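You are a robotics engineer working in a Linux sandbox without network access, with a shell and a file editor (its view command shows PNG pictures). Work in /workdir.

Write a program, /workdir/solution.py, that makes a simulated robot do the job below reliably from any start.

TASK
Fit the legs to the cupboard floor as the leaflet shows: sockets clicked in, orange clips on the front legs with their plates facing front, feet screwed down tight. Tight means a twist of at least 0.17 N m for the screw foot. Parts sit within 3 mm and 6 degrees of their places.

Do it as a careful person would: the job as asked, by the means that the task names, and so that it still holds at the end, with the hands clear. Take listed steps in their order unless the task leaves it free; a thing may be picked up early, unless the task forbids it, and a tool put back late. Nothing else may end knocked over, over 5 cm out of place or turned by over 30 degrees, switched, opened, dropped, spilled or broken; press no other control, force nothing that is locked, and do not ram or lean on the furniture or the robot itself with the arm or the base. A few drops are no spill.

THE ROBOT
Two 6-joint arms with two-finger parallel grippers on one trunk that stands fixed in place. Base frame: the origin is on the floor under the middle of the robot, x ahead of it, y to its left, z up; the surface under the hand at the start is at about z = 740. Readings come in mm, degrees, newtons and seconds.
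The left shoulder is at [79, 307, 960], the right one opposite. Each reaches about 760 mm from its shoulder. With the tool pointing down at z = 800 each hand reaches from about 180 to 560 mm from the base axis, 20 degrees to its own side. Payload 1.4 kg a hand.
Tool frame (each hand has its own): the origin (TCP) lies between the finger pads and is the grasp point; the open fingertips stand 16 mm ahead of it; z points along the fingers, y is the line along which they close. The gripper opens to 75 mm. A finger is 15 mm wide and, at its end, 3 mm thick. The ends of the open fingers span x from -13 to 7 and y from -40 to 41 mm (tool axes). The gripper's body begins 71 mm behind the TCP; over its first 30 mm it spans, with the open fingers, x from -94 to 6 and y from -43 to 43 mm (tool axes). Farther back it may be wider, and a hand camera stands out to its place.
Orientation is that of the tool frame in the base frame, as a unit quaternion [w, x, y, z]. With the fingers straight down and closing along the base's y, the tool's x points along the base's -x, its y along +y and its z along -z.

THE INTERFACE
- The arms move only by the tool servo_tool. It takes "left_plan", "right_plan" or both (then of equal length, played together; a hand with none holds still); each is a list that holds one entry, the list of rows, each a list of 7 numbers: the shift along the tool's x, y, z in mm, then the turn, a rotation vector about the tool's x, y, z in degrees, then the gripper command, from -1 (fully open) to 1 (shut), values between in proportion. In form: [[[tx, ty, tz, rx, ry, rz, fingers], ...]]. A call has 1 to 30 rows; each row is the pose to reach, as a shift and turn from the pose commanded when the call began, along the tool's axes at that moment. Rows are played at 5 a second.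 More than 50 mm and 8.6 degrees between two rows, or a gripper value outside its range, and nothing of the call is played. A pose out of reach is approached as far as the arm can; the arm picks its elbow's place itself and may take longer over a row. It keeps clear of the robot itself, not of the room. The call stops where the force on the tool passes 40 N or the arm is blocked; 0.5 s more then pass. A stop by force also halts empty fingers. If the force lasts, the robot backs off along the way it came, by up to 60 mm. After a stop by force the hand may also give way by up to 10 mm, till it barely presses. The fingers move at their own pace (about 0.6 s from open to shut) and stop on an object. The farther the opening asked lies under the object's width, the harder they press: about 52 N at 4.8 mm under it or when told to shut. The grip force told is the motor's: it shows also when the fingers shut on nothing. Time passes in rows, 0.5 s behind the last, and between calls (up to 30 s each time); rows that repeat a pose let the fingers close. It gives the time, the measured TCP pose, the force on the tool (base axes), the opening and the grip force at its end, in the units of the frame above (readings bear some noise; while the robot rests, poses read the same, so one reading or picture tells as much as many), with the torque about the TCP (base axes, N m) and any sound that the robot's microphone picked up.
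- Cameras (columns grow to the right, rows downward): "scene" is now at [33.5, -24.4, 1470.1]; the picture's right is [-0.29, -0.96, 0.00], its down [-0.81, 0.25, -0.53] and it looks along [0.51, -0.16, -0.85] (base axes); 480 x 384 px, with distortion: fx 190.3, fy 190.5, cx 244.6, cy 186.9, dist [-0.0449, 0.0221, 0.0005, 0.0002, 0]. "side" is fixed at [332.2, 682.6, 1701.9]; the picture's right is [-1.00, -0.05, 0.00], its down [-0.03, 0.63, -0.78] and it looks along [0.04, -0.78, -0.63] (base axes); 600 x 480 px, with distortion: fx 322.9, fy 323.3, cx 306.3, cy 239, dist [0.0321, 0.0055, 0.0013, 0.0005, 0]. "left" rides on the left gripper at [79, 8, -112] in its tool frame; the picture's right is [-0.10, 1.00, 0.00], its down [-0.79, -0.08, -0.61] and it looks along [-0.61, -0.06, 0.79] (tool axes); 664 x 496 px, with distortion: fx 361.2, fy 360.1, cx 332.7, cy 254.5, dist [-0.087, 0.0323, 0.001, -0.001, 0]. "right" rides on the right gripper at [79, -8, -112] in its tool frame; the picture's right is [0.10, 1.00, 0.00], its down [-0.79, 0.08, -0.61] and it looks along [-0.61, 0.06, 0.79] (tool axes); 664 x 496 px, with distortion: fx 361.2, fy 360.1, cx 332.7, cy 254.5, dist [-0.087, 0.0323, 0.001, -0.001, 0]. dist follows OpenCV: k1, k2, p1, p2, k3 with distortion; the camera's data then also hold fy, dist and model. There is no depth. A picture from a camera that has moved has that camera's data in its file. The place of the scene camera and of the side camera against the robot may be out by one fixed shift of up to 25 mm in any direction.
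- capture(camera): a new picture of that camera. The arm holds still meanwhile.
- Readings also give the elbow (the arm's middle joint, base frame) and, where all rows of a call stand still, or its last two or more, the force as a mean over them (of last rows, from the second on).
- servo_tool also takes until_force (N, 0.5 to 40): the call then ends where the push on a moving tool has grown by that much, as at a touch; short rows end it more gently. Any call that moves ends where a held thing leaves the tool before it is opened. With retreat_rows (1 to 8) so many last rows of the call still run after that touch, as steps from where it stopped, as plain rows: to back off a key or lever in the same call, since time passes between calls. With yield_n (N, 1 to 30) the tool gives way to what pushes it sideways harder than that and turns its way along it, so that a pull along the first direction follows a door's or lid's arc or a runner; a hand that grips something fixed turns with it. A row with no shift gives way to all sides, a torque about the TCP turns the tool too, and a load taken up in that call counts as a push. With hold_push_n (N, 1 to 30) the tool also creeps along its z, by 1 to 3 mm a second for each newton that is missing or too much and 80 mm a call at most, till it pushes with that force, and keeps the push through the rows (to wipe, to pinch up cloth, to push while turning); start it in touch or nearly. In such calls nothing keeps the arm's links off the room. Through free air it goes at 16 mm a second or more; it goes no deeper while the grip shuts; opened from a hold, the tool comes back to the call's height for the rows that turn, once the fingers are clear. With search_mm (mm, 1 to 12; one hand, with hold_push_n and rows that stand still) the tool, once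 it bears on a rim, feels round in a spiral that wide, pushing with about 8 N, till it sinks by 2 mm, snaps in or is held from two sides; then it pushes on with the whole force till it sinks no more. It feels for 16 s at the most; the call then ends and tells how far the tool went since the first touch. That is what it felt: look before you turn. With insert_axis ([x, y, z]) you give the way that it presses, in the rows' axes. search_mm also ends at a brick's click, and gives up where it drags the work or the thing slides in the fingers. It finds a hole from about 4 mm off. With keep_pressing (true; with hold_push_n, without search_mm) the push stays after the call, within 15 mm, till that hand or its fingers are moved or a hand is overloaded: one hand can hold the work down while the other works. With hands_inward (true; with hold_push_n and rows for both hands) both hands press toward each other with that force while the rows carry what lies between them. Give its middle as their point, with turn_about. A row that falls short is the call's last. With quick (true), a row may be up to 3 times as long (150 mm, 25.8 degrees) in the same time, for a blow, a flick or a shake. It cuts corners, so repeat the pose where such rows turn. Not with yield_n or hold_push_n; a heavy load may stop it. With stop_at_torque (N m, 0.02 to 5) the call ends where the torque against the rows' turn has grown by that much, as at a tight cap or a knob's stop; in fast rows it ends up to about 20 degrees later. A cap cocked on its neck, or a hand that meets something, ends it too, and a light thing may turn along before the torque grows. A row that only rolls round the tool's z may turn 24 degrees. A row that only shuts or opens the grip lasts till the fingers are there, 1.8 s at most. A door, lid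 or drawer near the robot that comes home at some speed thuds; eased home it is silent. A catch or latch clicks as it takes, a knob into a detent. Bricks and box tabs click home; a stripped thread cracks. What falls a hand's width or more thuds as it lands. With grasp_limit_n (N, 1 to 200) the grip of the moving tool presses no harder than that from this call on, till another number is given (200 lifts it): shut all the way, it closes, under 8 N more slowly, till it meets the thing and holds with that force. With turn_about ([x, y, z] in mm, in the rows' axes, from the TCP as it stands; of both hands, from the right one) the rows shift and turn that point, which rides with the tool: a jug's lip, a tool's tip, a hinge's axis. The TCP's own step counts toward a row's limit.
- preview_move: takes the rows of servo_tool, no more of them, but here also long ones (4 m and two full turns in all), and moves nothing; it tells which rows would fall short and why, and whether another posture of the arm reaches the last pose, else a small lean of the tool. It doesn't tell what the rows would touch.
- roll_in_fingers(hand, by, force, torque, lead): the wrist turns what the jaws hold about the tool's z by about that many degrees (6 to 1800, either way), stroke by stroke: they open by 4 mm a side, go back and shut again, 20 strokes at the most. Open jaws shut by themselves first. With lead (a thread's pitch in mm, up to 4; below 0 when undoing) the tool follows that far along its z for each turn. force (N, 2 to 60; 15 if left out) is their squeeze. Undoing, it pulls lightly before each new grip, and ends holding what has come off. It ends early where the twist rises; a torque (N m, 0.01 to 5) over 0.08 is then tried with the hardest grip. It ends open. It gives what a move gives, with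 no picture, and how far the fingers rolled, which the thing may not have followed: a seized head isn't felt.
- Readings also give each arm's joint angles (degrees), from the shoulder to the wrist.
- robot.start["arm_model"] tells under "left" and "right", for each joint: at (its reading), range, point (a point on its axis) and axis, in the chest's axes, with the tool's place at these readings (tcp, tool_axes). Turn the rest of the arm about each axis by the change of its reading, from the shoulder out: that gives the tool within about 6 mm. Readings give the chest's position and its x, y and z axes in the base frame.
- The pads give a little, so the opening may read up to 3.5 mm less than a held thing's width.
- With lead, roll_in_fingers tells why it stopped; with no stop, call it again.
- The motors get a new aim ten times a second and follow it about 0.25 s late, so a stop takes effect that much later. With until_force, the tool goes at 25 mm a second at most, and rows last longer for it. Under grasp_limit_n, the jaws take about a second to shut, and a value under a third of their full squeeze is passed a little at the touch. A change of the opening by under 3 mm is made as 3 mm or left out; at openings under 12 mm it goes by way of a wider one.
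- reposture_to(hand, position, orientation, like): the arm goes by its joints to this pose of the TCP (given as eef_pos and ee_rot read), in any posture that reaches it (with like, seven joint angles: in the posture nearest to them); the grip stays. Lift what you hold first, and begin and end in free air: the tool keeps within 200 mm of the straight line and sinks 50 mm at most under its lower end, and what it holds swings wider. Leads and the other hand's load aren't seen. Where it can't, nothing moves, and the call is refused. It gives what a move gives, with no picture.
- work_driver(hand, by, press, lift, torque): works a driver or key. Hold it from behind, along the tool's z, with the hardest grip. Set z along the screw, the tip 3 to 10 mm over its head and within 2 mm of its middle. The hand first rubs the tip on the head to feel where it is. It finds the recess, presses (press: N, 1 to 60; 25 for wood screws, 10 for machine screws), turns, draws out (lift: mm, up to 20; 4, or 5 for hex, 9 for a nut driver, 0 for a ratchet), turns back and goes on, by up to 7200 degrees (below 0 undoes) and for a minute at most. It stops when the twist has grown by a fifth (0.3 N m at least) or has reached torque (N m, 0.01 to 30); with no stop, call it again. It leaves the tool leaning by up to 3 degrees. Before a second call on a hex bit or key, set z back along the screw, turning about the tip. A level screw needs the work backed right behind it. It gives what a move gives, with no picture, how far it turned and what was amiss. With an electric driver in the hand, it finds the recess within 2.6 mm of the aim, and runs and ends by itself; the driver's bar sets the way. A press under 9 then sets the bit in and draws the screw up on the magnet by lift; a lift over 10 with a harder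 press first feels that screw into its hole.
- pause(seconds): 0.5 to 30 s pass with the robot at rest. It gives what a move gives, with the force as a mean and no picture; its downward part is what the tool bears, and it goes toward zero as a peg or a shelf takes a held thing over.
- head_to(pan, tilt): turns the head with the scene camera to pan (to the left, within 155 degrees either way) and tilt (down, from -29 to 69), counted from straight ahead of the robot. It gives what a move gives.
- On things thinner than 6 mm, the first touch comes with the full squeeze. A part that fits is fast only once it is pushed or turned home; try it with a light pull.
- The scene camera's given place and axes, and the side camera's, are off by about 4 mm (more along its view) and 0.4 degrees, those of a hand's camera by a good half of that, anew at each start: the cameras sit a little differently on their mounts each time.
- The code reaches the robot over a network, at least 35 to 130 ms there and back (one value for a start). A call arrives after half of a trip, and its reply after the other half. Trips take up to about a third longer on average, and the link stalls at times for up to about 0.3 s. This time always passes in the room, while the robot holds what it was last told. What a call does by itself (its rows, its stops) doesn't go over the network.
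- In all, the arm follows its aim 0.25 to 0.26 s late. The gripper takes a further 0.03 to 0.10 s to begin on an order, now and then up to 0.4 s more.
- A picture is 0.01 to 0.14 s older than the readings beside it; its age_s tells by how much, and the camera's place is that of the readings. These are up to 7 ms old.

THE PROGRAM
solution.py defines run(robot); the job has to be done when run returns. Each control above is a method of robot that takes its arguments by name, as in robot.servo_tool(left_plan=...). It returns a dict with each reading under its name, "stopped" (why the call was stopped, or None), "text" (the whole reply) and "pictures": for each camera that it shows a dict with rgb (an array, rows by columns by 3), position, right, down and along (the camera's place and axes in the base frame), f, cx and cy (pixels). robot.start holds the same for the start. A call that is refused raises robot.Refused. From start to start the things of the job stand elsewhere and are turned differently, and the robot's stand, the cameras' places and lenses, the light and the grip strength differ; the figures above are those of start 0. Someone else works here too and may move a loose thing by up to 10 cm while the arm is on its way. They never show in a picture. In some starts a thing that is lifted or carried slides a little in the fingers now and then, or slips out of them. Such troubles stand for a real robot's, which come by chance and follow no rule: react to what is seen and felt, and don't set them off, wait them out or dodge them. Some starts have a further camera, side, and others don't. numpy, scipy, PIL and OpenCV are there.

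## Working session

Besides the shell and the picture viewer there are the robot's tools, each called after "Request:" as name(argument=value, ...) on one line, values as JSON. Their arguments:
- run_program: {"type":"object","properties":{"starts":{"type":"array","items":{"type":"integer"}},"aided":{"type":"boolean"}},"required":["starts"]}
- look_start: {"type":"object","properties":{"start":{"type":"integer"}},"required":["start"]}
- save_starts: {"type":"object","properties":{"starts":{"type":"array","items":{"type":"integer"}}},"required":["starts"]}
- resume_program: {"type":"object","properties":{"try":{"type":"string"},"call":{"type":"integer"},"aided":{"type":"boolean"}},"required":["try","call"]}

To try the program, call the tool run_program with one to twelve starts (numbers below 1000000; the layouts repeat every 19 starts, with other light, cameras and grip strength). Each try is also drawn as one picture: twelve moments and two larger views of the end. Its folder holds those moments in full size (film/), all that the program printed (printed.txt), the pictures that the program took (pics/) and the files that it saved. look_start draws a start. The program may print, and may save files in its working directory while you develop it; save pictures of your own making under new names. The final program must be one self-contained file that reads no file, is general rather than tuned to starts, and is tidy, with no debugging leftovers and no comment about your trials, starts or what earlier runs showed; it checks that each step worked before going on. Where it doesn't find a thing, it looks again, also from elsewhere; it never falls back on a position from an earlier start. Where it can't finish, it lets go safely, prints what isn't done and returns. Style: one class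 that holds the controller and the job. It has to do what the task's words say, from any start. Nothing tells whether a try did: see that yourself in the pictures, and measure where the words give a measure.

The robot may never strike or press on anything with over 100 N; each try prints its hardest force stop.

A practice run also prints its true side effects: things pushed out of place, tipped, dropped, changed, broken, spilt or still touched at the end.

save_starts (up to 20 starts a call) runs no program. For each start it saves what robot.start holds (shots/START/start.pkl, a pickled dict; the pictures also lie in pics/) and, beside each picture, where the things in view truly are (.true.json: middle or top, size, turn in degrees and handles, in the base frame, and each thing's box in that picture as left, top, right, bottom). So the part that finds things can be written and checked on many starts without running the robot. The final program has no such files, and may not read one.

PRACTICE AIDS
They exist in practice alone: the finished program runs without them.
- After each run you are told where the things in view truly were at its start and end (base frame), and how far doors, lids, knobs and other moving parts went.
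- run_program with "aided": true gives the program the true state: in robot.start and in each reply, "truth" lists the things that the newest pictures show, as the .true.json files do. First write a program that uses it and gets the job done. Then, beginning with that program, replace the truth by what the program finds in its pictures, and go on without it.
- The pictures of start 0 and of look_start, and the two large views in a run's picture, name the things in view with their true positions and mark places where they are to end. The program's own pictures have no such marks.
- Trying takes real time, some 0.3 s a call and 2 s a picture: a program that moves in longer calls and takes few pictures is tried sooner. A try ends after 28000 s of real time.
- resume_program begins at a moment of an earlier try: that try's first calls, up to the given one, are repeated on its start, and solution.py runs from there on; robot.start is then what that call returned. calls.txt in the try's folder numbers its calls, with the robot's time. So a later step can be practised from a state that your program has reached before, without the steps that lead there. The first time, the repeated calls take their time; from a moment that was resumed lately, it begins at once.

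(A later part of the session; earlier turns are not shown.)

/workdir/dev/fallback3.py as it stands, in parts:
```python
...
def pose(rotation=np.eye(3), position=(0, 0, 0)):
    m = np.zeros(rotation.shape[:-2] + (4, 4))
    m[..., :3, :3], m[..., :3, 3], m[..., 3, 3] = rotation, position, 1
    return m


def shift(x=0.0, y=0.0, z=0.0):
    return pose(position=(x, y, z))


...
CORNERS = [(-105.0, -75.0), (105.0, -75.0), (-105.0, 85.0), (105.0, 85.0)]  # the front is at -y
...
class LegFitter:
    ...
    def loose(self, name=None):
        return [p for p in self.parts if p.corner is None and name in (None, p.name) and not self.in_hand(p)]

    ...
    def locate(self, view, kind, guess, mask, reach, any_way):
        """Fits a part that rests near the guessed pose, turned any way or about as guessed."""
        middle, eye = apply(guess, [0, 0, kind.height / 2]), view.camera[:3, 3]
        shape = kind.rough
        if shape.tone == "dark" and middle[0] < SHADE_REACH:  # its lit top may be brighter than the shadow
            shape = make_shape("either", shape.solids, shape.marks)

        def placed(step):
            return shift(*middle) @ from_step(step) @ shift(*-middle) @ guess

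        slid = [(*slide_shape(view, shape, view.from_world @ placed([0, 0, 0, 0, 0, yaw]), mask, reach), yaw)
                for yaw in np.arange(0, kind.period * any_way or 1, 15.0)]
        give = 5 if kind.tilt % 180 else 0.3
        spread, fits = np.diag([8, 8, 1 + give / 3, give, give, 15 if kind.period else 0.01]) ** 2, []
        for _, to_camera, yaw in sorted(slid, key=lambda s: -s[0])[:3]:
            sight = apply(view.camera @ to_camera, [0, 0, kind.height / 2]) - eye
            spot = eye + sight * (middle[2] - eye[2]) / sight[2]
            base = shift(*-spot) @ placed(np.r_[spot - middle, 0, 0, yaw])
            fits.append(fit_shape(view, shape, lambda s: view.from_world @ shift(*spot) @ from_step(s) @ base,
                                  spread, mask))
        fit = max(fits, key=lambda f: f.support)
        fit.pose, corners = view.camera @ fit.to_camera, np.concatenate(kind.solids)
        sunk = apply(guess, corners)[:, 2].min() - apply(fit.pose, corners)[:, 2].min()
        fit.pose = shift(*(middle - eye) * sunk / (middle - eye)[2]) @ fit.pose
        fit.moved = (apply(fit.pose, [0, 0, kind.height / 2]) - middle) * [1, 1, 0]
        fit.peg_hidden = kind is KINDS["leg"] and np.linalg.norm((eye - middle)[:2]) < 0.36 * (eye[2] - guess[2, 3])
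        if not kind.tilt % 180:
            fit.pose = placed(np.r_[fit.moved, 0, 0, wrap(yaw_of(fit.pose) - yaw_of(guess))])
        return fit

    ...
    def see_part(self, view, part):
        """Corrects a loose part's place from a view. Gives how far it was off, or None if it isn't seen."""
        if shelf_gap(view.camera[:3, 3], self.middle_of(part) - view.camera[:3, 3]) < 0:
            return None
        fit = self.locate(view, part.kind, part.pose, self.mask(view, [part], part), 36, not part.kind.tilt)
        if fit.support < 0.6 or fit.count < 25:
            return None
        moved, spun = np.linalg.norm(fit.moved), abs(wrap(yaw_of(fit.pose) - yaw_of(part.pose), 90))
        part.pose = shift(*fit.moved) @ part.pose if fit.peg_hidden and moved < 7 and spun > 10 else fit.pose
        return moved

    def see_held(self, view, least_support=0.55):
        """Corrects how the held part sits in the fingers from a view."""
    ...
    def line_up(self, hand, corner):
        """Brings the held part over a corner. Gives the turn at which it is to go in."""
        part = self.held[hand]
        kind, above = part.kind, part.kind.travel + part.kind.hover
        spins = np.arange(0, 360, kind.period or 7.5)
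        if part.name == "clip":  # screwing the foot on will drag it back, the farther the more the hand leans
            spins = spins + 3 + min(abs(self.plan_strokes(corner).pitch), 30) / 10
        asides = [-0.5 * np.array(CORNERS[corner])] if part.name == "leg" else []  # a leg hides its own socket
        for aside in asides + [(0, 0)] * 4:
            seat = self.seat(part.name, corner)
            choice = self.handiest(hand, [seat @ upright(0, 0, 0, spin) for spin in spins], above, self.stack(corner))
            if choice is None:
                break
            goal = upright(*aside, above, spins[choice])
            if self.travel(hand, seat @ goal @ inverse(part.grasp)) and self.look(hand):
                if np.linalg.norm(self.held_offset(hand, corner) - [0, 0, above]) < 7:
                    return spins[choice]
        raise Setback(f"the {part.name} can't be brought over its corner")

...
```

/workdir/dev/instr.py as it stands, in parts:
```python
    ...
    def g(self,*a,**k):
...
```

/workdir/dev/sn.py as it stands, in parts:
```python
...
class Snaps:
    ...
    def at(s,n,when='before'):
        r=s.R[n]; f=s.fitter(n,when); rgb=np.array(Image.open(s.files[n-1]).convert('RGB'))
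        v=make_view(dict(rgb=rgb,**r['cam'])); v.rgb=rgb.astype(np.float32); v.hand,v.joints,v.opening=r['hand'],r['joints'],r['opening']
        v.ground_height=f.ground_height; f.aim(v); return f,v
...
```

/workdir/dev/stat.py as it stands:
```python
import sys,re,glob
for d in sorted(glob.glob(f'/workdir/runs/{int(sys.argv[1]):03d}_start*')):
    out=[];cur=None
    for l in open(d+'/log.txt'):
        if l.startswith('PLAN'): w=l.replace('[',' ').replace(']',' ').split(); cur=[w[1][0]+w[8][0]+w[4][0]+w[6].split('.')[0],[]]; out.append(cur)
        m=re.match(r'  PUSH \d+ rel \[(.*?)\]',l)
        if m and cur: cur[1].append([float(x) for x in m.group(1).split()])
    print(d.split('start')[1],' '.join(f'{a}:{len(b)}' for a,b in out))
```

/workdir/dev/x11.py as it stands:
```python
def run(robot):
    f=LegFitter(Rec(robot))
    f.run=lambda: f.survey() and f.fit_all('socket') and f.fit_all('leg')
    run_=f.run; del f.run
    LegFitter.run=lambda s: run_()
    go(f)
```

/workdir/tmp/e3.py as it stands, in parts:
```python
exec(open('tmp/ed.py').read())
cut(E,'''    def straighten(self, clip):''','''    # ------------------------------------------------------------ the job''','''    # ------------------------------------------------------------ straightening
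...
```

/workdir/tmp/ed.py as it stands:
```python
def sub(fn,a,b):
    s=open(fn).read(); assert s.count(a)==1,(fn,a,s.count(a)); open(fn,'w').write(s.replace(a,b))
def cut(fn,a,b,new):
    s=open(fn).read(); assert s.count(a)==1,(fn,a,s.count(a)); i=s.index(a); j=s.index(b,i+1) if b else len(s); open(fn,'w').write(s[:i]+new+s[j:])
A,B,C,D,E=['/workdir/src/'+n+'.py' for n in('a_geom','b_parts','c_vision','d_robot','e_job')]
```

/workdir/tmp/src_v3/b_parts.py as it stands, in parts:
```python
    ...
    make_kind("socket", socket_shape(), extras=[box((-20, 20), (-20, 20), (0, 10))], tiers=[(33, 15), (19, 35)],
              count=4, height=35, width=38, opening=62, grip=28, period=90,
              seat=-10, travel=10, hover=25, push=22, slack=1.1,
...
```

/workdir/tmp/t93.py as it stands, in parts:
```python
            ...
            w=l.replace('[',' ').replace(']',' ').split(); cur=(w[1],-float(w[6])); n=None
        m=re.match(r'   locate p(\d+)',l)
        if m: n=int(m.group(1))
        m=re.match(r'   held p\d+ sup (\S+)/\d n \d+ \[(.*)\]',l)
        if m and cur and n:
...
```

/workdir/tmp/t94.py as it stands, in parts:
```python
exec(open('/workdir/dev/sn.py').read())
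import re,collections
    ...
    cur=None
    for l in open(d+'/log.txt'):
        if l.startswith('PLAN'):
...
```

```bash
cd /workdir && cat > tmp/e4.py <<'E'
exec(open('tmp/ed.py').read())
sub(D,'''        fit.pose = shift(*(middle - eye) * sunk / (middle - eye)[2]) @ fit.pose
''','''        fit.excess = (eye - middle) * sunk / (middle - eye)[2]  # from where it rests to where its size puts it
        fit.pose = shift(*-fit.excess) @ fit.pose
''')
sub(E,'''        part.pose = shift(*fit.moved) @ part.pose if fit.peg_hidden and moved < 7 and spun > 10 else fit.pose
''','''        part.pose = shift(*fit.moved) @ part.pose if fit.peg_hidden and moved < 7 and spun > 10 else fit.pose
        if fit.support > 0.8 and 0 < fit.excess[2] < 7 and not part.kind.tilt:  # the arm hangs lower than reckoned
            part.pose = shift(*fit.excess) @ part.pose
''')
sub(E,"asides = [-0.5 * np.array(CORNERS[corner])]","asides = [-0.8 * np.array(CORNERS[corner])]")
E
python3 tmp/e4.py && cat > tmp/t95.py <<'E'
exec(open('/workdir/dev/sn.py').read())
import re,collections
R=collections.defaultdict(list)
for d in sorted(glob.glob('runs/03[69]_start*')):
    S=Snaps(int(d[5:8]),int(d.split('start')[1])); cur=None
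    for l in open(d+'/log.txt'):
        if l.startswith('PLAN'):
            w=l.replace('[',' ').replace(']',' ').split(); cur=(w[1],-float(w[6]),np.array([float(w[2]),float(w[3])])); n=None
        m=re.match(r'   locate p(\d+)',l)
        if m: n=int(m.group(1))
        m=re.match(r'   held p\d+ sup (\S+)/\d n \d+ \[(.*)\]',l)
        if (m or 'missed' in l) and cur and n:
            up=np.nan
            if m and float(m.group(1))>.85: x=[float(v) for v in m.group(2).split()]; p=np.radians(cur[1]); up=-x[2]*np.cos(p)-x[0]*np.sin(p)
            f,v=S.at(n,'before'); part=min(f.loose(cur[0]),key=lambda p:np.linalg.norm(p.pose[:2,3]-cur[2])); z=part.pose[2,3]
            f.see_part(v,part); R[cur[0]].append((up,part.pose[2,3]-z))
            if R[cur[0]][-1][1]>2 or not m: print(d,cur,R[cur[0]][-1])
            cur=None
for k,v in R.items():
    a=np.array(v); g=a[np.isfinite(a[:,0])]; print(k,len(a),'raised',np.percentile(a[:,1],[50,90,100]),'before',np.percentile(g[:,0],[0,50,100]),'after',np.percentile(g[:,0]-g[:,1],[0,50,100]))
E
python3 tmp/t95.py
```

```text
runs/036_start201 ('socket', 25.0, array([282.2, 224.6])) (nan, np.float64(3.129596556415663))
runs/036_start201 ('socket', 30.0, array([284.2, 224.2])) (nan, np.float64(2.350984110053787))
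runs/036_start213 ('socket', -10.0, array([210.6, 257. ])) (np.float64(1.3497093499826425), np.float64(2.3409884729121586))
runs/036_start216 ('socket', -15.0, array([203.8, 259.9])) (np.float64(2.494318516391581), np.float64(2.7296791395551736))
runs/039_start315 ('socket', 25.0, array([278.3, 226.4])) (nan, np.float64(2.3298476946383744))
runs/039_start315 ('socket', 30.0, array([282.8, 226. ])) (np.float64(2.8578838324886475), np.float64(2.060812677013928))
socket 50 raised [0.2 2.1 3.1] before [-0.9  0.5  2.9] after [-1.  -0.   2.8]
leg 50 raised [0.  0.1 1. ] before [-1.2  0.4  2. ] after [-1.2  0.3  1.7]
clip 21 raised [0.  0.  0.3] before [-1.3  0.3  1. ] after [-1.3  0.3  0.9]
foot 40 raised [0.4 1.  1.6] before [-0.9  0.3  2. ] after [-1.2 -0.   2. ]
```

```bash
cd /workdir && sed -i 's/opening=62, grip=28, period=90/opening=62, grip=29, period=90/' src/b_parts.py && grep -n "grip=29" src/b_parts.py && dev/mk.sh dev/x11.py
```

```text
136:              count=4, height=35, width=38, opening=62, grip=29, period=90,
```

Request:
run_program(starts=[315,334,300,319,322,323], aided=true)

```text
start 315: the program ran to its end; ended at 612 s after 398 calls; force stops 0; side effects: none; picture: runs/040_start315/film.png
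truly, at the start (base frame, mm): cupboard floor middle [453.0, 26.0, 749.0], turned 7.0 degrees; cabinet leg middle [274.0, -181.0, 786.0], turned -76.0 degrees; cabinet leg middle [379.0, -175.0, 786.0], turned -86.0 degrees; cabinet leg middle [481.0, -167.0, 786.0], turned -78.0 degrees; cabinet leg middle [588.0, -170.0, 786.0], turned -84.0 degrees; plinth clip middle [388.0, -246.0, 748.0], turned -96.0 degrees; plinth clip middle [548.0, -243.0, 748.0], turned -106.0 degrees; leg socket middle [277.0, 225.0, 757.0], turned -94.0 degrees; screw foot middle [328.0, 310.0, 756.0], turned -150.0 degrees; leg socket middle [411.0, 246.0, 757.0], turned -91.0 degrees; screw foot middle [605.0, 396.0, 756.0], turned -19.0 degrees; leg socket middle [497.0, 264.0, 757.0], turned -83.0 degrees; screw foot middle [526.0, 377.0, 756.0], turned -78.0 degrees; leg socket middle [574.0, 249.0, 757.0], turned -88.0 degrees; screw foot middle [672.0, 277.0, 756.0], turned -58.0 degrees; star knob middle [386.0, 540.0, 832.0], turned -90.0 degrees
truly, at the end (base frame, mm): cupboard floor middle [443.0, 18.0, 749.0], turned 7.0 degrees; cabinet leg middle [536.0, 115.0, 809.0], turned 7.0 degrees; cabinet leg middle [328.0, 89.0, 809.0], turned -83.0 degrees; cabinet leg middle [345.0, -71.0, 811.0], turned -83.0 degrees; cabinet leg middle [557.0, -43.0, 809.0], turned -83.0 degrees; plinth clip middle [388.0, -244.0, 748.0], turned -95.0 degrees; plinth clip middle [548.0, -243.0, 748.0], turned -106.0 degrees; leg socket middle [556.0, -43.0, 766.0], turned -173.0 degrees; screw foot middle [328.0, 310.0, 756.0], turned -150.0 degrees; leg socket middle [347.0, -70.0, 767.0], turned -173.0 degrees; screw foot middle [605.0, 396.0, 756.0], turned -19.0 degrees; leg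 socket middle [328.0, 89.0, 766.0], turned -83.0 degrees; screw foot middle [526.0, 377.0, 756.0], turned -78.0 degrees; leg socket middle [536.0, 115.0, 766.0], turned -83.0 degrees; screw foot middle [672.0, 277.0, 756.0], turned -58.0 degrees; cupboard legs leaflet middle [769.0, -50.0, 873.0], turned -100.0 degrees
Trying again: a leg slipped out of the fingers.
Trying again: a leg is not where it was.

start 334: the program ran to its end; ended at 378 s after 281 calls; force stops 0; side effects: none; picture: runs/040_start334/film.png
truly, at the start (base frame, mm): cupboard floor middle [453.0, 26.0, 749.0], turned 7.0 degrees; cabinet leg middle [274.0, -181.0, 786.0], turned -76.0 degrees; cabinet leg middle [379.0, -175.0, 786.0], turned -86.0 degrees; cabinet leg middle [481.0, -167.0, 786.0], turned -78.0 degrees; cabinet leg middle [588.0, -170.0, 786.0], turned -84.0 degrees; plinth clip middle [388.0, -246.0, 748.0], turned -96.0 degrees; plinth clip middle [548.0, -243.0, 748.0], turned -106.0 degrees; leg socket middle [277.0, 225.0, 757.0], turned -94.0 degrees; screw foot middle [328.0, 310.0, 756.0], turned -150.0 degrees; leg socket middle [411.0, 246.0, 757.0], turned -91.0 degrees; screw foot middle [605.0, 396.0, 756.0], turned -19.0 degrees; leg socket middle [497.0, 264.0, 757.0], turned -83.0 degrees; screw foot middle [526.0, 377.0, 756.0], turned -78.0 degrees; leg socket middle [574.0, 249.0, 757.0], turned -88.0 degrees; screw foot middle [672.0, 277.0, 756.0], turned -58.0 degrees; star knob middle [386.0, 540.0, 832.0], turned -90.0 degrees
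truly, at the end (base frame, mm): cupboard floor middle [453.0, 27.0, 749.0], turned 7.0 degrees; cabinet leg middle [547.0, 124.0, 809.0], turned 8.0 degrees; cabinet leg middle [338.0, 97.0, 809.0], turned -82.0 degrees; cabinet leg middle [359.0, -61.0, 809.0], turned -83.0 degrees; cabinet leg middle [567.0, -34.0, 809.0], turned -82.0 degrees; plinth clip middle [388.0, -246.0, 748.0], turned -96.0 degrees; plinth clip middle [548.0, -243.0, 748.0], turned -106.0 degrees; leg socket middle [567.0, -34.0, 766.0], turned -173.0 degrees; screw foot middle [328.0, 310.0, 756.0], turned -150.0 degrees; leg socket middle [359.0, -62.0, 766.0], turned -173.0 degrees; screw foot middle [605.0, 396.0, 756.0], turned -19.0 degrees; leg socket middle [338.0, 97.0, 765.0], turned -83.0 degrees; screw foot middle [526.0, 377.0, 756.0], turned -78.0 degrees; leg socket middle [547.0, 124.0, 766.0], turned -83.0 degrees; screw foot middle [672.0, 277.0, 756.0], turned -58.0 degrees; cupboard legs leaflet middle [769.0, -50.0, 873.0], turned -100.0 degrees

start 300: the program ran to its end; ended at 344 s after 254 calls; force stops 0; side effects: none; picture: runs/040_start300/film.png
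truly, at the start (base frame, mm): cupboard floor middle [420.0, -8.0, 749.0], turned -89.0 degrees; cabinet leg middle [293.0, -226.0, 786.0], turned -106.0 degrees; cabinet leg middle [356.0, -213.0, 786.0], turned -117.0 degrees; cabinet leg middle [448.0, -223.0, 786.0], turned -72.0 degrees; cabinet leg middle [508.0, -196.0, 786.0], turned -94.0 degrees; plinth clip middle [346.0, -317.0, 748.0], turned -63.0 degrees; plinth clip middle [515.0, -291.0, 748.0], turned -119.0 degrees; leg socket middle [257.0, 215.0, 757.0], turned -69.0 degrees; screw foot middle [265.0, 321.0, 756.0], turned -16.0 degrees; leg socket middle [349.0, 208.0, 757.0], turned -97.0 degrees; screw foot middle [348.0, 294.0, 756.0], turned 147.0 degrees; leg socket middle [440.0, 223.0, 757.0], turned 114.0 degrees; screw foot middle [498.0, 309.0, 756.0], turned -77.0 degrees; leg socket middle [607.0, 189.0, 757.0], turned -47.0 degrees; screw foot middle [635.0, 307.0, 756.0], turned 165.0 degrees; cupboard legs leaflet middle [710.0, -100.0, 873.0], turned -88.0 degrees
truly, at the end (base frame, mm): cupboard floor middle [420.0, -8.0, 749.0], turned -89.0 degrees; cabinet leg middle [347.0, -115.0, 809.0], turned -178.0 degrees; cabinet leg middle [343.0, 95.0, 809.0], turned -89.0 degrees; cabinet leg middle [507.0, -111.0, 810.0], turned -89.0 degrees; cabinet leg middle [502.0, 98.0, 809.0], turned -88.0 degrees; plinth clip middle [346.0, -317.0, 748.0], turned -63.0 degrees; plinth clip middle [515.0, -291.0, 748.0], turned -119.0 degrees; leg socket middle [507.0, -111.0, 766.0], turned -179.0 degrees; screw foot middle [265.0, 321.0, 756.0], turned -16.0 degrees; leg socket middle [342.0, 95.0, 766.0], turned -89.0 degrees; screw foot middle [348.0, 294.0, 756.0], turned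 147.0 degrees; leg socket middle [502.0, 99.0, 766.0], turned 91.0 degrees; screw foot middle [498.0, 309.0, 756.0], turned -77.0 degrees; leg socket middle [347.0, -115.0, 766.0], turned -89.0 degrees; screw foot middle [635.0, 307.0, 756.0], turned 165.0 degrees; star knob middle [336.0, 490.0, 832.0], turned -90.0 degrees
Trying again: a socket is not where it was.

start 319: the program ran to its end; ended at 335 s after 238 calls; force stops 0; side effects: none; picture: runs/040_start319/film.png
truly, at the start (base frame, mm): cupboard floor middle [420.0, -8.0, 749.0], turned -89.0 degrees; cabinet leg middle [293.0, -226.0, 786.0], turned -106.0 degrees; cabinet leg middle [356.0, -213.0, 786.0], turned -117.0 degrees; cabinet leg middle [448.0, -223.0, 786.0], turned -72.0 degrees; cabinet leg middle [508.0, -196.0, 786.0], turned -94.0 degrees; plinth clip middle [346.0, -317.0, 748.0], turned -63.0 degrees; plinth clip middle [515.0, -291.0, 748.0], turned -119.0 degrees; leg socket middle [257.0, 215.0, 757.0], turned -69.0 degrees; screw foot middle [265.0, 321.0, 756.0], turned -16.0 degrees; leg socket middle [349.0, 208.0, 757.0], turned -97.0 degrees; screw foot middle [348.0, 294.0, 756.0], turned 147.0 degrees; leg socket middle [440.0, 223.0, 757.0], turned 114.0 degrees; screw foot middle [498.0, 309.0, 756.0], turned -77.0 degrees; leg socket middle [607.0, 189.0, 757.0], turned -47.0 degrees; screw foot middle [635.0, 307.0, 756.0], turned 165.0 degrees; star knob middle [336.0, 490.0, 832.0], turned -90.0 degrees
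truly, at the end (base frame, mm): cupboard floor middle [420.0, -8.0, 749.0], turned -89.0 degrees; cabinet leg middle [347.0, -114.0, 810.0], turned -179.0 degrees; cabinet leg middle [507.0, -111.0, 809.0], turned -89.0 degrees; cabinet leg middle [343.0, 95.0, 809.0], turned 1.0 degrees; cabinet leg middle [502.0, 98.0, 809.0], turned -89.0 degrees; plinth clip middle [346.0, -317.0, 748.0], turned -63.0 degrees; plinth clip middle [515.0, -291.0, 748.0], turned -119.0 degrees; leg socket middle [507.0, -111.0, 766.0], turned -179.0 degrees; screw foot middle [265.0, 321.0, 756.0], turned -16.0 degrees; leg socket middle [343.0, 95.0, 766.0], turned -89.0 degrees; screw foot middle [348.0, 294.0, 756.0], turned 147.0 degrees; leg socket middle [502.0, 98.0, 766.0], turned 91.0 degrees; screw foot middle [498.0, 309.0, 756.0], turned -77.0 degrees; leg socket middle [347.0, -115.0, 767.0], turned -89.0 degrees; screw foot middle [635.0, 307.0, 756.0], turned 165.0 degrees; star knob middle [336.0, 490.0, 832.0], turned -90.0 degrees

start 322: the program ran to its end; ended at 379 s after 288 calls; force stops 0; side effects: none; picture: runs/040_start322/film.png
truly, at the start (base frame, mm): cupboard floor middle [487.0, -20.0, 749.0], turned -88.0 degrees; cabinet leg middle [359.0, -214.0, 786.0], turned -85.0 degrees; cabinet leg middle [460.0, -218.0, 786.0], turned -91.0 degrees; cabinet leg middle [541.0, -221.0, 786.0], turned -78.0 degrees; cabinet leg middle [603.0, -216.0, 786.0], turned -50.0 degrees; plinth clip middle [348.0, -292.0, 748.0], turned -40.0 degrees; plinth clip middle [601.0, -296.0, 748.0], turned -123.0 degrees; leg socket middle [340.0, 224.0, 757.0], turned -108.0 degrees; screw foot middle [359.0, 312.0, 756.0], turned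 20.0 degrees; leg socket middle [430.0, 199.0, 757.0], turned -91.0 degrees; screw foot middle [448.0, 272.0, 756.0], turned -93.0 degrees; leg socket middle [506.0, 197.0, 757.0], turned -90.0 degrees; screw foot middle [509.0, 345.0, 756.0], turned -97.0 degrees; leg socket middle [601.0, 184.0, 757.0], turned -177.0 degrees; screw foot middle [598.0, 289.0, 756.0], turned -67.0 degrees; star knob middle [436.0, 490.0, 832.0], turned -90.0 degrees
truly, at the end (base frame, mm): cupboard floor middle [486.0, -20.0, 749.0], turned -89.0 degrees; cabinet leg middle [569.0, 86.0, 809.0], turned -89.0 degrees; cabinet leg middle [412.0, -127.0, 809.0], turned -89.0 degrees; cabinet leg middle [572.0, -124.0, 809.0], turned -89.0 degrees; cabinet leg middle [409.0, 83.0, 809.0], turned 1.0 degrees; plinth clip middle [348.0, -292.0, 748.0], turned -40.0 degrees; plinth clip middle [601.0, -296.0, 748.0], turned -123.0 degrees; leg socket middle [573.0, -124.0, 765.0], turned -179.0 degrees; screw foot middle [359.0, 312.0, 756.0], turned 20.0 degrees; leg socket middle [409.0, 83.0, 766.0], turned -89.0 degrees; screw foot middle [448.0, 272.0, 756.0], turned -93.0 degrees; leg socket middle [413.0, -127.0, 766.0], turned -89.0 degrees; screw foot middle [509.0, 345.0, 756.0], turned -97.0 degrees; leg socket middle [569.0, 86.0, 766.0], turned -179.0 degrees; screw foot middle [598.0, 289.0, 756.0], turned -67.0 degrees; cupboard legs leaflet middle [801.0, -79.0, 873.0], turned -84.0 degrees

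start 323: the program ran to its end; ended at 365 s after 263 calls; force stops 0; side effects: none; picture: runs/040_start323/film.png
truly, at the start (base frame, mm): cupboard floor middle [453.0, -126.0, 749.0], turned -9.0 degrees; cabinet leg middle [295.0, -362.0, 786.0], turned -77.0 degrees; cabinet leg middle [411.0, -320.0, 786.0], turned -78.0 degrees; cabinet leg middle [485.0, -320.0, 786.0], turned -76.0 degrees; cabinet leg middle [559.0, -349.0, 786.0], turned -68.0 degrees; plinth clip middle [363.0, -406.0, 748.0], turned -86.0 degrees; plinth clip middle [442.0, -418.0, 748.0], turned -133.0 degrees; leg socket middle [326.0, 128.0, 757.0], turned -91.0 degrees; screw foot middle [544.0, 156.0, 756.0], turned 21.0 degrees; leg socket middle [401.0, 74.0, 757.0], turned -102.0 degrees; screw foot middle [437.0, 151.0, 756.0], turned 74.0 degrees; leg socket middle [486.0, 73.0, 757.0], turned -76.0 degrees; screw foot middle [692.0, 97.0, 756.0], turned 54.0 degrees; leg socket middle [579.0, 76.0, 757.0], turned -97.0 degrees; screw foot middle [517.0, 264.0, 756.0], turned 35.0 degrees; star knob middle [386.0, 390.0, 832.0], turned -90.0 degrees
truly, at the end (base frame, mm): cupboard floor middle [453.0, -126.0, 749.0], turned -9.0 degrees; cabinet leg middle [337.0, -184.0, 809.0], turned -9.0 degrees; cabinet leg middle [363.0, -26.0, 809.0], turned -9.0 degrees; cabinet leg middle [545.0, -217.0, 809.0], turned -99.0 degrees; cabinet leg middle [569.0, -59.0, 809.0], turned -9.0 degrees; plinth clip middle [363.0, -406.0, 748.0], turned -86.0 degrees; plinth clip middle [442.0, -418.0, 748.0], turned -133.0 degrees; leg socket middle [545.0, -217.0, 766.0], turned -99.0 degrees; screw foot middle [544.0, 156.0, 756.0], turned 21.0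 degrees; leg socket middle [570.0, -59.0, 766.0], turned -99.0 degrees; screw foot middle [437.0, 151.0, 756.0], turned 74.0 degrees; leg socket middle [363.0, -26.0, 766.0], turned -99.0 degrees; screw foot middle [692.0, 97.0, 756.0], turned 54.0 degrees; leg socket middle [337.0, -184.0, 766.0], turned -99.0 degrees; screw foot middle [517.0, 264.0, 756.0], turned 35.0 degrees; star knob middle [386.0, 390.0, 832.0], turned -90.0 degrees
```

```bash
cd /workdir && python3 dev/stat.py 40; grep -hE "SETBACK|TRAVEL|CRASH" runs/040_*/log.txt
```

```text
300 s2l-20:1 s0l-15:2 s1l-25:0 s1l-20:1 s3r-25:1 l2r-35:1 l0r-20:1 l3r-20:1 l1r-15:1
315 s0l-20:2 s2l-20:1 s3l-25:1 s1r-25:2 l0r-20:1 l2r-20:1 l3l-30:0 l1r-30:2 lNr10:1 l3l-20:1
319 s2l-20:1 s0l-15:1 s1l-25:1 s3r-25:1 l2r-35:1 l3r-20:1 l0r-20:1 l1r-15:1
322 s0l-20:3 s1l-25:2 s3r-30:1 s2l-25:1 l1r-20:2 l0r-30:1 l2l-35:1 l3r-30:3
323 s2l-20:1 s1r-20:3 s0l-25:1 s3r-25:1 l2r-20:1 l1r-25:1 l0r-15:1 l3r-30:1
334 s0l-20:1 s2l-20:1 s3l-25:3 s1r-25:1 l0r-20:1 l2r-20:2 l3l-30:1 l1r-30:1
SETBACK a socket is not where it was # 103 p 34 146.6
SETBACK a leg slipped out of the fingers # 215 p 56 301.0
SETBACK a leg is not where it was # 305 p 83 452.9
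```

```bash
cd /workdir && grep -E "PUSH|INSPECT|heard" runs/040_start319/log.txt | cut -c1-190 | sed 's/stopped in row.*asked;//' | head -40
```

```text
  #72 t=114.3 servo l {'until_force': 22} F [-1.9, 1.0, 13.3] Tz -0.01 w 36.7 54.9 | heard: snap
  PUSH 22 rel [-0.8 -0.2 -2.4] yaw -0.1 tilt 0.1 snap # 72
  INSPECT p27 socket 2 True sup 1.00 n 201 [-0.2  0.2  0.2  0.4 -0.2  0. ] z 0.2 yaw -0.1 true ([502.0, 98.0, 766.0], 91.0, 0) -89.0
  #91 t=139.6 servo l {'until_force': 22} F [-2.9, 1.8, 5.5] Tz 0.01 w 36.4 54.9 | heard: snap  the comman
  PUSH 22 rel [-0.1 -1.1 -0.3] yaw 0.0 tilt 0.1 snap # 91
  INSPECT p32 socket 0 True sup 0.99 n 200 [-0.  -1.4  0.5  0.2  0.   0. ] z 0.5 yaw 0.1 true ([342.0, 95.0, 766.0], -89.0, 0) -89.0
  PUSH 22 rel [-0.9 -1.2 -1.2] yaw 0.0 tilt 0.2 snap # 115
  #116 t=171.3 servo l {} F [-2.5, 3.8, 0.5] Tz 0.05 w 36.7 55.3 | heard: snap
  INSPECT p37 socket 1 True sup 1.00 n 201 [-0.2 -1.2  1.5  0.2 -0.6  0. ] z 1.5 yaw 0.2 true ([347.0, -115.0, 767.0], -89.0, 1) -89.0
  #136 t=206.6 servo r {'until_force': 22} F [-7.0, -1.0, 16.3] Tz -0.2 w 36.4 54.7 | heard: snap
  PUSH 22 rel [ 1.7 -0.2 -2. ] yaw -0.2 tilt 0.7 snap # 136
  INSPECT p42 socket 3 True sup 1.00 n 205 [-0.1 -0.5  1.   0.4 -0.4  0.3] z 1.0 yaw 0.1 true ([507.0, -111.0, 766.0], -179.0, 1) -89.0
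  PUSH 14 rel [ 0.7  2.  -0.1] yaw -0.1 tilt 0.3 snap # 163
  INSPECT p48 leg 2 True sup 0.96 n 109 [-0.1  0.4 -0.1  0.1 -0.1 -1.2] z -0.1 yaw -1.3 true ([502.0, 98.0, 809.0], -89.0, 0) -89.0
  PUSH 14 rel [-0.5  0.6  0.9] yaw 0.3 tilt 0.2 snap # 183
  INSPECT p54 leg 3 True sup 0.98 n 89 [-0.3  0.1  0.1  0.6 -0.5 -2.1] z 0.1 yaw -1.8 true ([507.0, -111.0, 809.0], -89.0, 1) -89.0
  PUSH 14 rel [-1.3 -0.7  1.6] yaw -0.3 tilt 0.2 snap # 207
  INSPECT p60 leg 0 True sup 0.94 n 87 [ 0.  -0.5  0.7 -0.   0.4 -2.6] z 0.7 yaw -2.9 true ([343.0, 95.0, 809.0], 1.0, 0) -89.0
  PUSH 14 rel [-0.7  0.4  0.4] yaw -0.0 tilt 0.3 snap # 234
  INSPECT p66 leg 1 True sup 0.97 n 86 [-0.6 -0.4  1.   0.5 -0.3 -0.7] z 1.0 yaw -0.8 true ([347.0, -114.0, 810.0], -179.0, 1) -89.0
```

```bash
cd /workdir && sed -n '/slipped/,$p' runs/040_start315/log.txt | grep -vE "measure|CHECKPOINT" | cut -c1-200 | sed 's/stopped in row.*//' | head -50
```

```text
SETBACK a leg slipped out of the fingers # 215 p 56 301.0
   locate p59 leg 95.5 sup 0.46 n 97 [-10.8 -20.6   0. ] 128.2 true ([419.0, -27.0, 774.0], -42.0, 96)
   locate p59 leg 95.5 sup 0.73 n 86 [-12.5 -31.2  -0. ] -33.1 true ([419.0, -27.0, 774.0], -42.0, 96)
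   locate p59 leg 95.5 sup 0.49 n 76 [-15.2 -27.6   0. ] -28.1 true ([419.0, -27.0, 774.0], -42.0, 96)
   locate p59 leg 95.5 sup 0.41 n 27 [ 8.1 -2.1  0. ] -91.9 true ([359.0, -62.0, 809.0], -82.0, 0)
   locate p59 leg 95.5 sup 0.06 n 31 [ 12.  -31.7   0. ] 13.5 true ([359.0, -62.0, 809.0], -82.0, 0)
   locate p59 leg 95.5 sup 0.04 n 24 [ 39.7 -27.4   0. ] -134.5 true ([359.0, -62.0, 809.0], -82.0, 0)
   locate p59 leg 95.5 sup 0.51 n 63 [8.4 8.4 0. ] 137.9 true ([419.0, -27.0, 774.0], -42.0, 96)
   locate p59 leg 95.5 sup 0.56 n 71 [ 1.4 10.6  0. ] -29.0 true ([419.0, -27.0, 774.0], -42.0, 96)
   locate p59 leg 95.5 sup 0.48 n 77 [20.9 28.1  0. ] -28.4 true ([419.0, -27.0, 774.0], -42.0, 96)
   locate p59 leg 95.5 sup 0.24 n 105 [14.7  7.6  0. ] -80.1 true ([338.0, 97.0, 809.0], -82.0, 0)
   locate p59 leg 95.5 sup 0.00 n 0 [-34.2 -35.9  -0. ] -60.0 true ([338.0, 97.0, 809.0], -82.0, 0)
   locate p59 leg 95.5 sup 0.27 n 107 [14.8  7.5  0. ] 92.6 true ([338.0, 97.0, 809.0], -82.0, 0)
   locate p59 leg 95.5 sup 0.24 n 93 [-12.3   3.9   0. ] -80.2 true ([338.0, 97.0, 809.0], -82.0, 0)
   locate p59 leg 95.5 sup 0.33 n 51 [29.2  9.6  0. ] -83.4 true ([338.0, 97.0, 809.0], -82.0, 0)
   locate p59 leg 95.5 sup 0.25 n 107 [-17.2   2.6   0. ] 92.8 true ([338.0, 97.0, 809.0], -82.0, 0)
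   locate p59 leg 95.5 sup 0.09 n 34 [ 51.2 -28.3   0. ] -134.0 true ([338.0, 97.0, 809.0], -82.0, 0)
   locate p59 leg 95.5 sup 0.00 n 0 [83.4 33.2 -0. ] -45.0 true ([338.0, 97.0, 809.0], -82.0, 0)
   locate p59 leg 95.5 sup 0.19 n 27 [ 82.  -49.8   0. ] -131.5 true ([419.0, -27.0, 774.0], -42.0, 96)
   locate p59 leg 95.5 sup 0.41 n 41 [-53.6  -8.3   0. ] 99.2 true ([419.0, -27.0, 774.0], -42.0, 96)
FOUND leg [] 4.9s [([419.0, -27.0, 774.0], 96), ([338.0, 97.0, 809.0], 0), ([359.0, -62.0, 809.0], 0), ([588.0, -170.0, 786.0], 0)]
   locate p67 leg 95.5 sup 0.48 n 92 [-17.6 -35.9   0. ] -32.8 true ([419.0, -27.0, 774.0], -42.0, 96)
   locate p67 leg 95.5 sup 0.49 n 76 [-19.9 -32.6   0. ] -28.1 true ([419.0, -27.0, 774.0], -42.0, 96)
   locate p67 leg 95.5 sup 0.74 n 86 [-17.2 -36.3  -0. ] -33.1 true ([419.0, -27.0, 774.0], -42.0, 96)
   locate p67 leg 95.5 sup 0.64 n 14 [-4.3 38.6  0. ] 17.8 true ([338.0, 97.0, 809.0], -82.0, 0)
   locate p67 leg 95.5 sup 0.30 n 23 [40.3 14.3  0. ] -88.0 true ([338.0, 97.0, 809.0], -82.0, 0)
   locate p67 leg 95.5 sup 0.00 n 0 [40.3 23.8  0. ] -75.0 true ([338.0, 97.0, 809.0], -82.0, 0)
   locate p67 leg 95.5 sup 0.20 n 54 [25.3 26.4  0. ] -43.1 true ([588.0, -170.0, 786.0], -84.0, 0)
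   locate p67 leg 95.5 sup 0.18 n 62 [31.5 19.3  0. ] 155.3 true ([588.0, -170.0, 786.0], -84.0, 0)
   locate p67 leg 95.5 sup 0.37 n 19 [64.9 33.9  0. ] 45.5 true ([588.0, -170.0, 786.0], -84.0, 0)
   locate p67 leg 95.5 sup 0.16 n 37 [20.4 53.6  0. ] 2.1 true ([338.0, 97.0, 809.0], -82.0, 0)
   locate p67 leg 95.5 sup 0.57 n 14 [-18.7  69.4   0. ] 169.2 true ([338.0, 97.0, 809.0], -82.0, 0)
   locate p67 leg 95.5 sup 0.00 n 0 [ 29.1 -14.8  -0. ] 90.0 true ([338.0, 97.0, 809.0], -82.0, 0)
   locate p67 leg 95.5 sup 0.51 n 69 [0.1 7.6 0. ] -32.2 true ([419.0, -27.0, 774.0], -42.0, 96)
   locate p67 leg 95.5 sup 0.52 n 73 [2.  6.7 0. ] -32.0 true ([419.0, -27.0, 774.0], -42.0, 96)
   locate p67 leg 95.5 sup 0.68 n 105 [18.2 23.8  0. ] -35.4 true ([419.0, -27.0, 774.0], -42.0, 96)
   locate p67 leg 95.5 sup 0.32 n 44 [ -3.3 -11.8   0. ] -66.8 true ([359.0, -62.0, 809.0], -82.0, 0)
   locate p67 leg 95.5 sup 0.08 n 88 [  4.3 -28.9   0. ] 179.0 true ([359.0, -62.0, 809.0], -82.0, 0)
   locate p67 leg 95.5 sup 0.21 n 67 [10.1  6.7  0. ] 166.5 true ([359.0, -62.0, 809.0], -82.0, 0)
FOUND leg [] 6.1s [([419.0, -27.0, 774.0], 96), ([338.0, 97.0, 809.0], 0), ([359.0, -62.0, 809.0], 0), ([588.0, -170.0, 786.0], 0)]
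   locate p75 leg 95.5 sup 0.41 n 111 [-3.1 -9.8  0. ] 141.7 true ([419.0, -27.0, 774.0], -42.0, 96)
   locate p75 leg 95.5 sup 0.57 n 100 [-16.9 -26.5   0. ] -32.7 true ([419.0, -27.0, 774.0], -42.0, 96)
   locate p75 leg 95.5 sup 0.53 n 92 [-17.3 -31.9   0. ] -33.7 true ([419.0, -27.0, 774.0], -42.0, 96)
   locate p75 leg 95.5 sup 0.09 n 54 [-0.6 37.   0. ] 121.2 true ([338.0, 97.0, 809.0], -82.0, 0)
   locate p75 leg 95.5 sup 0.58 n 24 [-29.3  -4.4   0. ] -56.6 true ([338.0, 97.0, 809.0], -82.0, 0)
   locate p75 leg 95.5 sup 0.29 n 49 [ 6.8 33.2  0. ] 142.3 true ([338.0, 97.0, 809.0], -82.0, 0)
   locate p75 leg 95.5 sup 0.20 n 46 [ 31.8 -21.8   0. ] 68.3 true ([338.0, 97.0, 809.0], -82.0, 0)
   locate p75 leg 95.5 sup 0.00 n 0 [73.1  9.8 -0. ] 105.0 true ([338.0, 97.0, 809.0], -82.0, 0)
   locate p75 leg 95.5 sup 0.17 n 29 [33.6 15.1  0. ] 110.2 true ([338.0, 97.0, 809.0], -82.0, 0)
   locate p75 leg 95.5 sup 0.20 n 54 [25.3 26.4  0. ] -43.1 true ([588.0, -170.0, 786.0], -84.0, 0)
```

```bash
cd /workdir && ls && wc -l src/* && cat dev/final.sh && diff -r tmp/src_v3 src
```

```text
__pycache__
dev
pics
runs
shots
solution.py
src
start0
tmp
  173 src/a_geom.py
  163 src/b_parts.py
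  230 src/c_vision.py
  747 src/d_robot.py
  570 src/e_job.py
 1883 total
#!/bin/bash
# build the plain solution.py from the sources
cd /workdir
python3 - <<'PY'
import glob
texts=[open(f).read().rstrip('\n') for f in sorted(glob.glob('src/[a-z]_*.py'))]
head='"""Fits sockets, legs, plinth clips and screw feet to a cupboard floor with a two-armed robot."""\n\n'
body='\n\n\n'.join(texts[:4])+'\n\n'+texts[4]+'\n\n\ndef run(robot):\n    LegFitter(robot).run()\n'
open('solution.py','w').write(head+body)
PY
python3 -m py_compile solution.py
diff -r tmp/src_v3/b_parts.py src/b_parts.py
136c136
<               count=4, height=35, width=38, opening=62, grip=28, period=90,
---
>               count=4, height=35, width=38, opening=62, grip=29, period=90,
diff -r tmp/src_v3/d_robot.py src/d_robot.py
360c360,361
<         fit.pose = shift(*(middle - eye) * sunk / (middle - eye)[2]) @ fit.pose
---
>         fit.excess = (eye - middle) * sunk / (middle - eye)[2]  # from where it rests to where its size puts it
>         fit.pose = shift(*-fit.excess) @ fit.pose
diff -r tmp/src_v3/e_job.py src/e_job.py
177a178,179
>         if fit.support > 0.8 and 0 < fit.excess[2] < 7 and not part.kind.tilt:  # the arm hangs lower than reckoned
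>             part.pose = shift(*fit.excess) @ part.pose
292c294
<         asides = [-0.5 * np.array(CORNERS[corner])] if part.name == "leg" else []  # a leg hides its own socket
---
>         asides = [-0.8 * np.array(CORNERS[corner])] if part.name == "leg" else []  # a leg hides its own socket
```

```bash
cd /workdir && sed -n '/slipped/,$p' runs/040_start315/log.txt | grep -vE "measure|locate" | cut -c1-220 | head -150
```

```text
SETBACK a leg slipped out of the fingers # 215 p 56 301.0
CHECKPOINT 216 302.2 leg
FOUND leg [] 4.9s [([419.0, -27.0, 774.0], 96), ([338.0, 97.0, 809.0], 0), ([359.0, -62.0, 809.0], 0), ([588.0, -170.0, 786.0], 0)]
FOUND leg [] 6.1s [([419.0, -27.0, 774.0], 96), ([338.0, 97.0, 809.0], 0), ([359.0, -62.0, 809.0], 0), ([588.0, -170.0, 786.0], 0)]
FOUND leg [([175.0, -453.0], 17, 0)] 11.0s [([419.0, -27.0, 774.0], 96)]
SEARCHED leg missing 0 29.5s
PLAN leg [ 587.9 -172.4] right 22.5 -30 -> 1 cost 2.6 0.7s
  #280 t=422.0 servo r {'until_force': 16} F [0.1, 0.6, 1.3] Tz -0.02 w 55.5 0.0 | 
  #281 t=422.8 servo r {'until_force': 16} F [-4.6, -1.1, -0.5] Tz -0.05 w 55.5 0.0 | 
   settle True [0.8 0.2 0.2] [-0.2 -0.1 -0.2]  # 281
  #282 t=424.4 servo r {'grasp_limit_n': 200} F [3.2, 1.3, 2.4] Tz -0.02 w 26.4 49.8 | 
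   held p77 sup 0.96/1 n 117 [ 2.   0.  -0.4  0.1 -0.5 -0.1 -0.3]
PICKED right leg w 26.4 # 284 425.7
   held p78 sup 1.00/1 n 105 [ 0.1  0.  -0.1 -0.  -0.6 -0.   0.2]
   held p79 sup 0.96/1 n 94 [ 0.1  0.  -0.  -0.   0.2  0.   0.1]
   settle True [-0.5  0.1  0.1] [-0.1 -0.1 -0.1] rel [-0.4  0.2 25.1] yaw 0.2 tilt 0.1 # 289
   held p80 sup 0.96/1 n 74 [ 0.  -0.   0.  -0.   0.2  0.   0.2]
   settle True [0.4 0.  0.7] [-0.1  0.  -0.3] rel [ 0.3 -0.1 22.7] yaw 0.3 tilt 0.1 # 291
  #292 t=435.2 servo r {'until_force': 14} F [-5.9, -3.0, 0.6] Tz 0.02 w 26.4 49.5 | stopped in row 7 (right hand): the force on the tool changed by as much as was asked; the commanded pose now lies on the row's line, as
  PUSH 14 rel [-0.7 -0.4 18.5] yaw 0.2 tilt 0.2 snap # 292
   settle True [-0.1 -0.1  0.2] [-0.2  0.   0.1] rel [-0.6  0.2 22.2] yaw -0.0 tilt 0.3 # 296
  #297 t=440.7 servo r {'until_force': 14} F [1.0, 0.0, 0.7] Tz 0.0 w 26.4 49.8 | 
  PUSH 14 rel [-0.3 -0.1  0.5] yaw -0.1 tilt 0.2 snap # 297
  INSPECT p81 leg 1 True sup 0.90 n 104 [ 0.2 -0.2  0.5 -0.2 -0.1 -2.8] z 0.5 yaw -2.9 true ([567.0, -34.0, 809.0], -82.0, 0) 8.0
CHECKPOINT 301 444.1 leg
PLAN leg [ 175.  -452.9] right -15.0 10 -> None cost 25.6 1.3s
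SETBACK a leg is not where it was # 305 p 83 452.9
CHECKPOINT 306 454.2 leg
FOUND leg [] 4.4s [([419.0, -27.0, 774.0], 96), ([338.0, 97.0, 809.0], 0), ([359.0, -62.0, 809.0], 0), ([567.0, -34.0, 809.0], 0)]
FOUND leg [([444.0, 11.0], -34, 95.5)] 5.8s [([419.0, -27.0, 774.0], 96)]
FOUND leg [([444.0, 11.0], -34, 95.5)] 6.3s [([419.0, -27.0, 774.0], 96)]
SEARCHED leg missing 0 20.9s
RIGHTING leg 95.5 right 58.0 -42 sway 3 to 0 [ 280. -160.  740.] cost 19.9 2.1s
  #347 t=533.9 servo r {'until_force': 16} F [2.0, 1.6, 5.3] Tz 0.0 w 56.0 0.0 | 
  #348 t=535.0 servo r {'until_force': 16} F [4.1, 2.8, 3.7] Tz -0.05 w 56.0 0.0 | 
  #349 t=536.0 servo r {'until_force': 16} F [6.6, 6.7, 2.7] Tz -0.15 w 56.0 0.0 | 
  #350 t=536.8 servo r {'until_force': 16} F [5.5, 4.1, 4.5] Tz -0.07 w 56.0 0.0 | 
   settle True [ 0.2 -0.7 -0.1] [ 0.1 -0.1  0.1]  # 350
  #351 t=538.0 servo r {'grasp_limit_n': 200} F [5.8, 5.0, 4.1] Tz -0.1 w 26.6 49.8 | 
   held p97 sup 0.72/4 n 64 [ 3.9 -0.6 -2.1 -1.1  1.2 -1.4 -0.6]
PICKED right leg w 26.6 # 353 539.4
   held p98 sup 0.50/4 n 111 [  6.    0.8   8.4  -1.3   1.6  -1.3 -13.8]
   settle True [0.7 0.9 0.3] [-0.1  0.   0.5] rel [-72.7 -86.3 -14.7] yaw -28.2 tilt 0.3 # 358
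  #359 t=551.5 servo r {'until_force': 8} F [2.3, -1.3, -0.9] Tz -0.01 w 26.2 50.3 | stopped in row 10 (right hand): the force on the tool changed by as much as was asked; the commanded pose now lies on the row's line, a
  PUSH 8 rel [-76.1 -85.  -21. ] yaw -28.5 tilt 1.7 snap # 359
SETDOWN True [ 280. -160.  740.] # 361
CHECKPOINT 361 554.4 leg
FOUND leg [([273.0, -158.0], 19, 0)] 5.3s [([345.0, -71.0, 811.0], 4)]
SEARCHED leg missing 0 6.4s
PLAN leg [ 273.1 -158. ] left -120.0 -20 -> 3 cost 4.0 0.4s
  #378 t=590.5 servo l {'until_force': 16} F [3.0, -5.8, 0.4] Tz 0.0 w 56.0 0.0 | 
   settle True [ 0.8 -0.6  0.2] [0.2 0.1 0.3]  # 378
  #379 t=591.5 servo l {'grasp_limit_n': 200} F [1.3, -3.0, 0.5] Tz 0.0 w 26.6 49.7 | 
   held p103 sup 0.89/1 n 80 [-1.1  0.  -1.4 -0.1 -0.7  0.   0. ]
PICKED left leg w 26.6 # 381 592.8
   held p104 sup 1.00/1 n 73 [-0.1 -0.  -0.1  0.  -0.3  0.  -1.1]
   held p105 sup 1.00/1 n 56 [ 0.1 -0.   0.   0.  -0.   0.  -0.2]
   settle True [ 0.3 -0.5 -1. ] [-0.   0.1  0. ] rel [ 0.2 -0.4 23.9] yaw -0.0 tilt 0.1 # 388
   held p106 sup 0.97/1 n 38 [ 0.   0.  -0.  -0.   0.   0.  -0.1]
   settle True [-0.1  0.   0.7] [-0.1 -0.1  0.3] rel [ 0.2  0.  22.7] yaw -0.2 tilt 0.3 # 393
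  #394 t=607.9 servo l {'until_force': 14} F [-1.2, 0.3, 0.4] Tz 0.0 w 26.6 49.8 | 
  PUSH 14 rel [ 1.2 -0.6  0.2] yaw 0.0 tilt 0.4 snap # 394
  INSPECT p107 leg 3 True sup 0.96 n 93 [ 0.3 -0.4 -0.4  0.  -0.1  0.4] z -0.4 yaw 0.5 true ([536.0, 115.0, 809.0], 7.0, 0) 7.0
END 611.4 398 107 cpu 99
```

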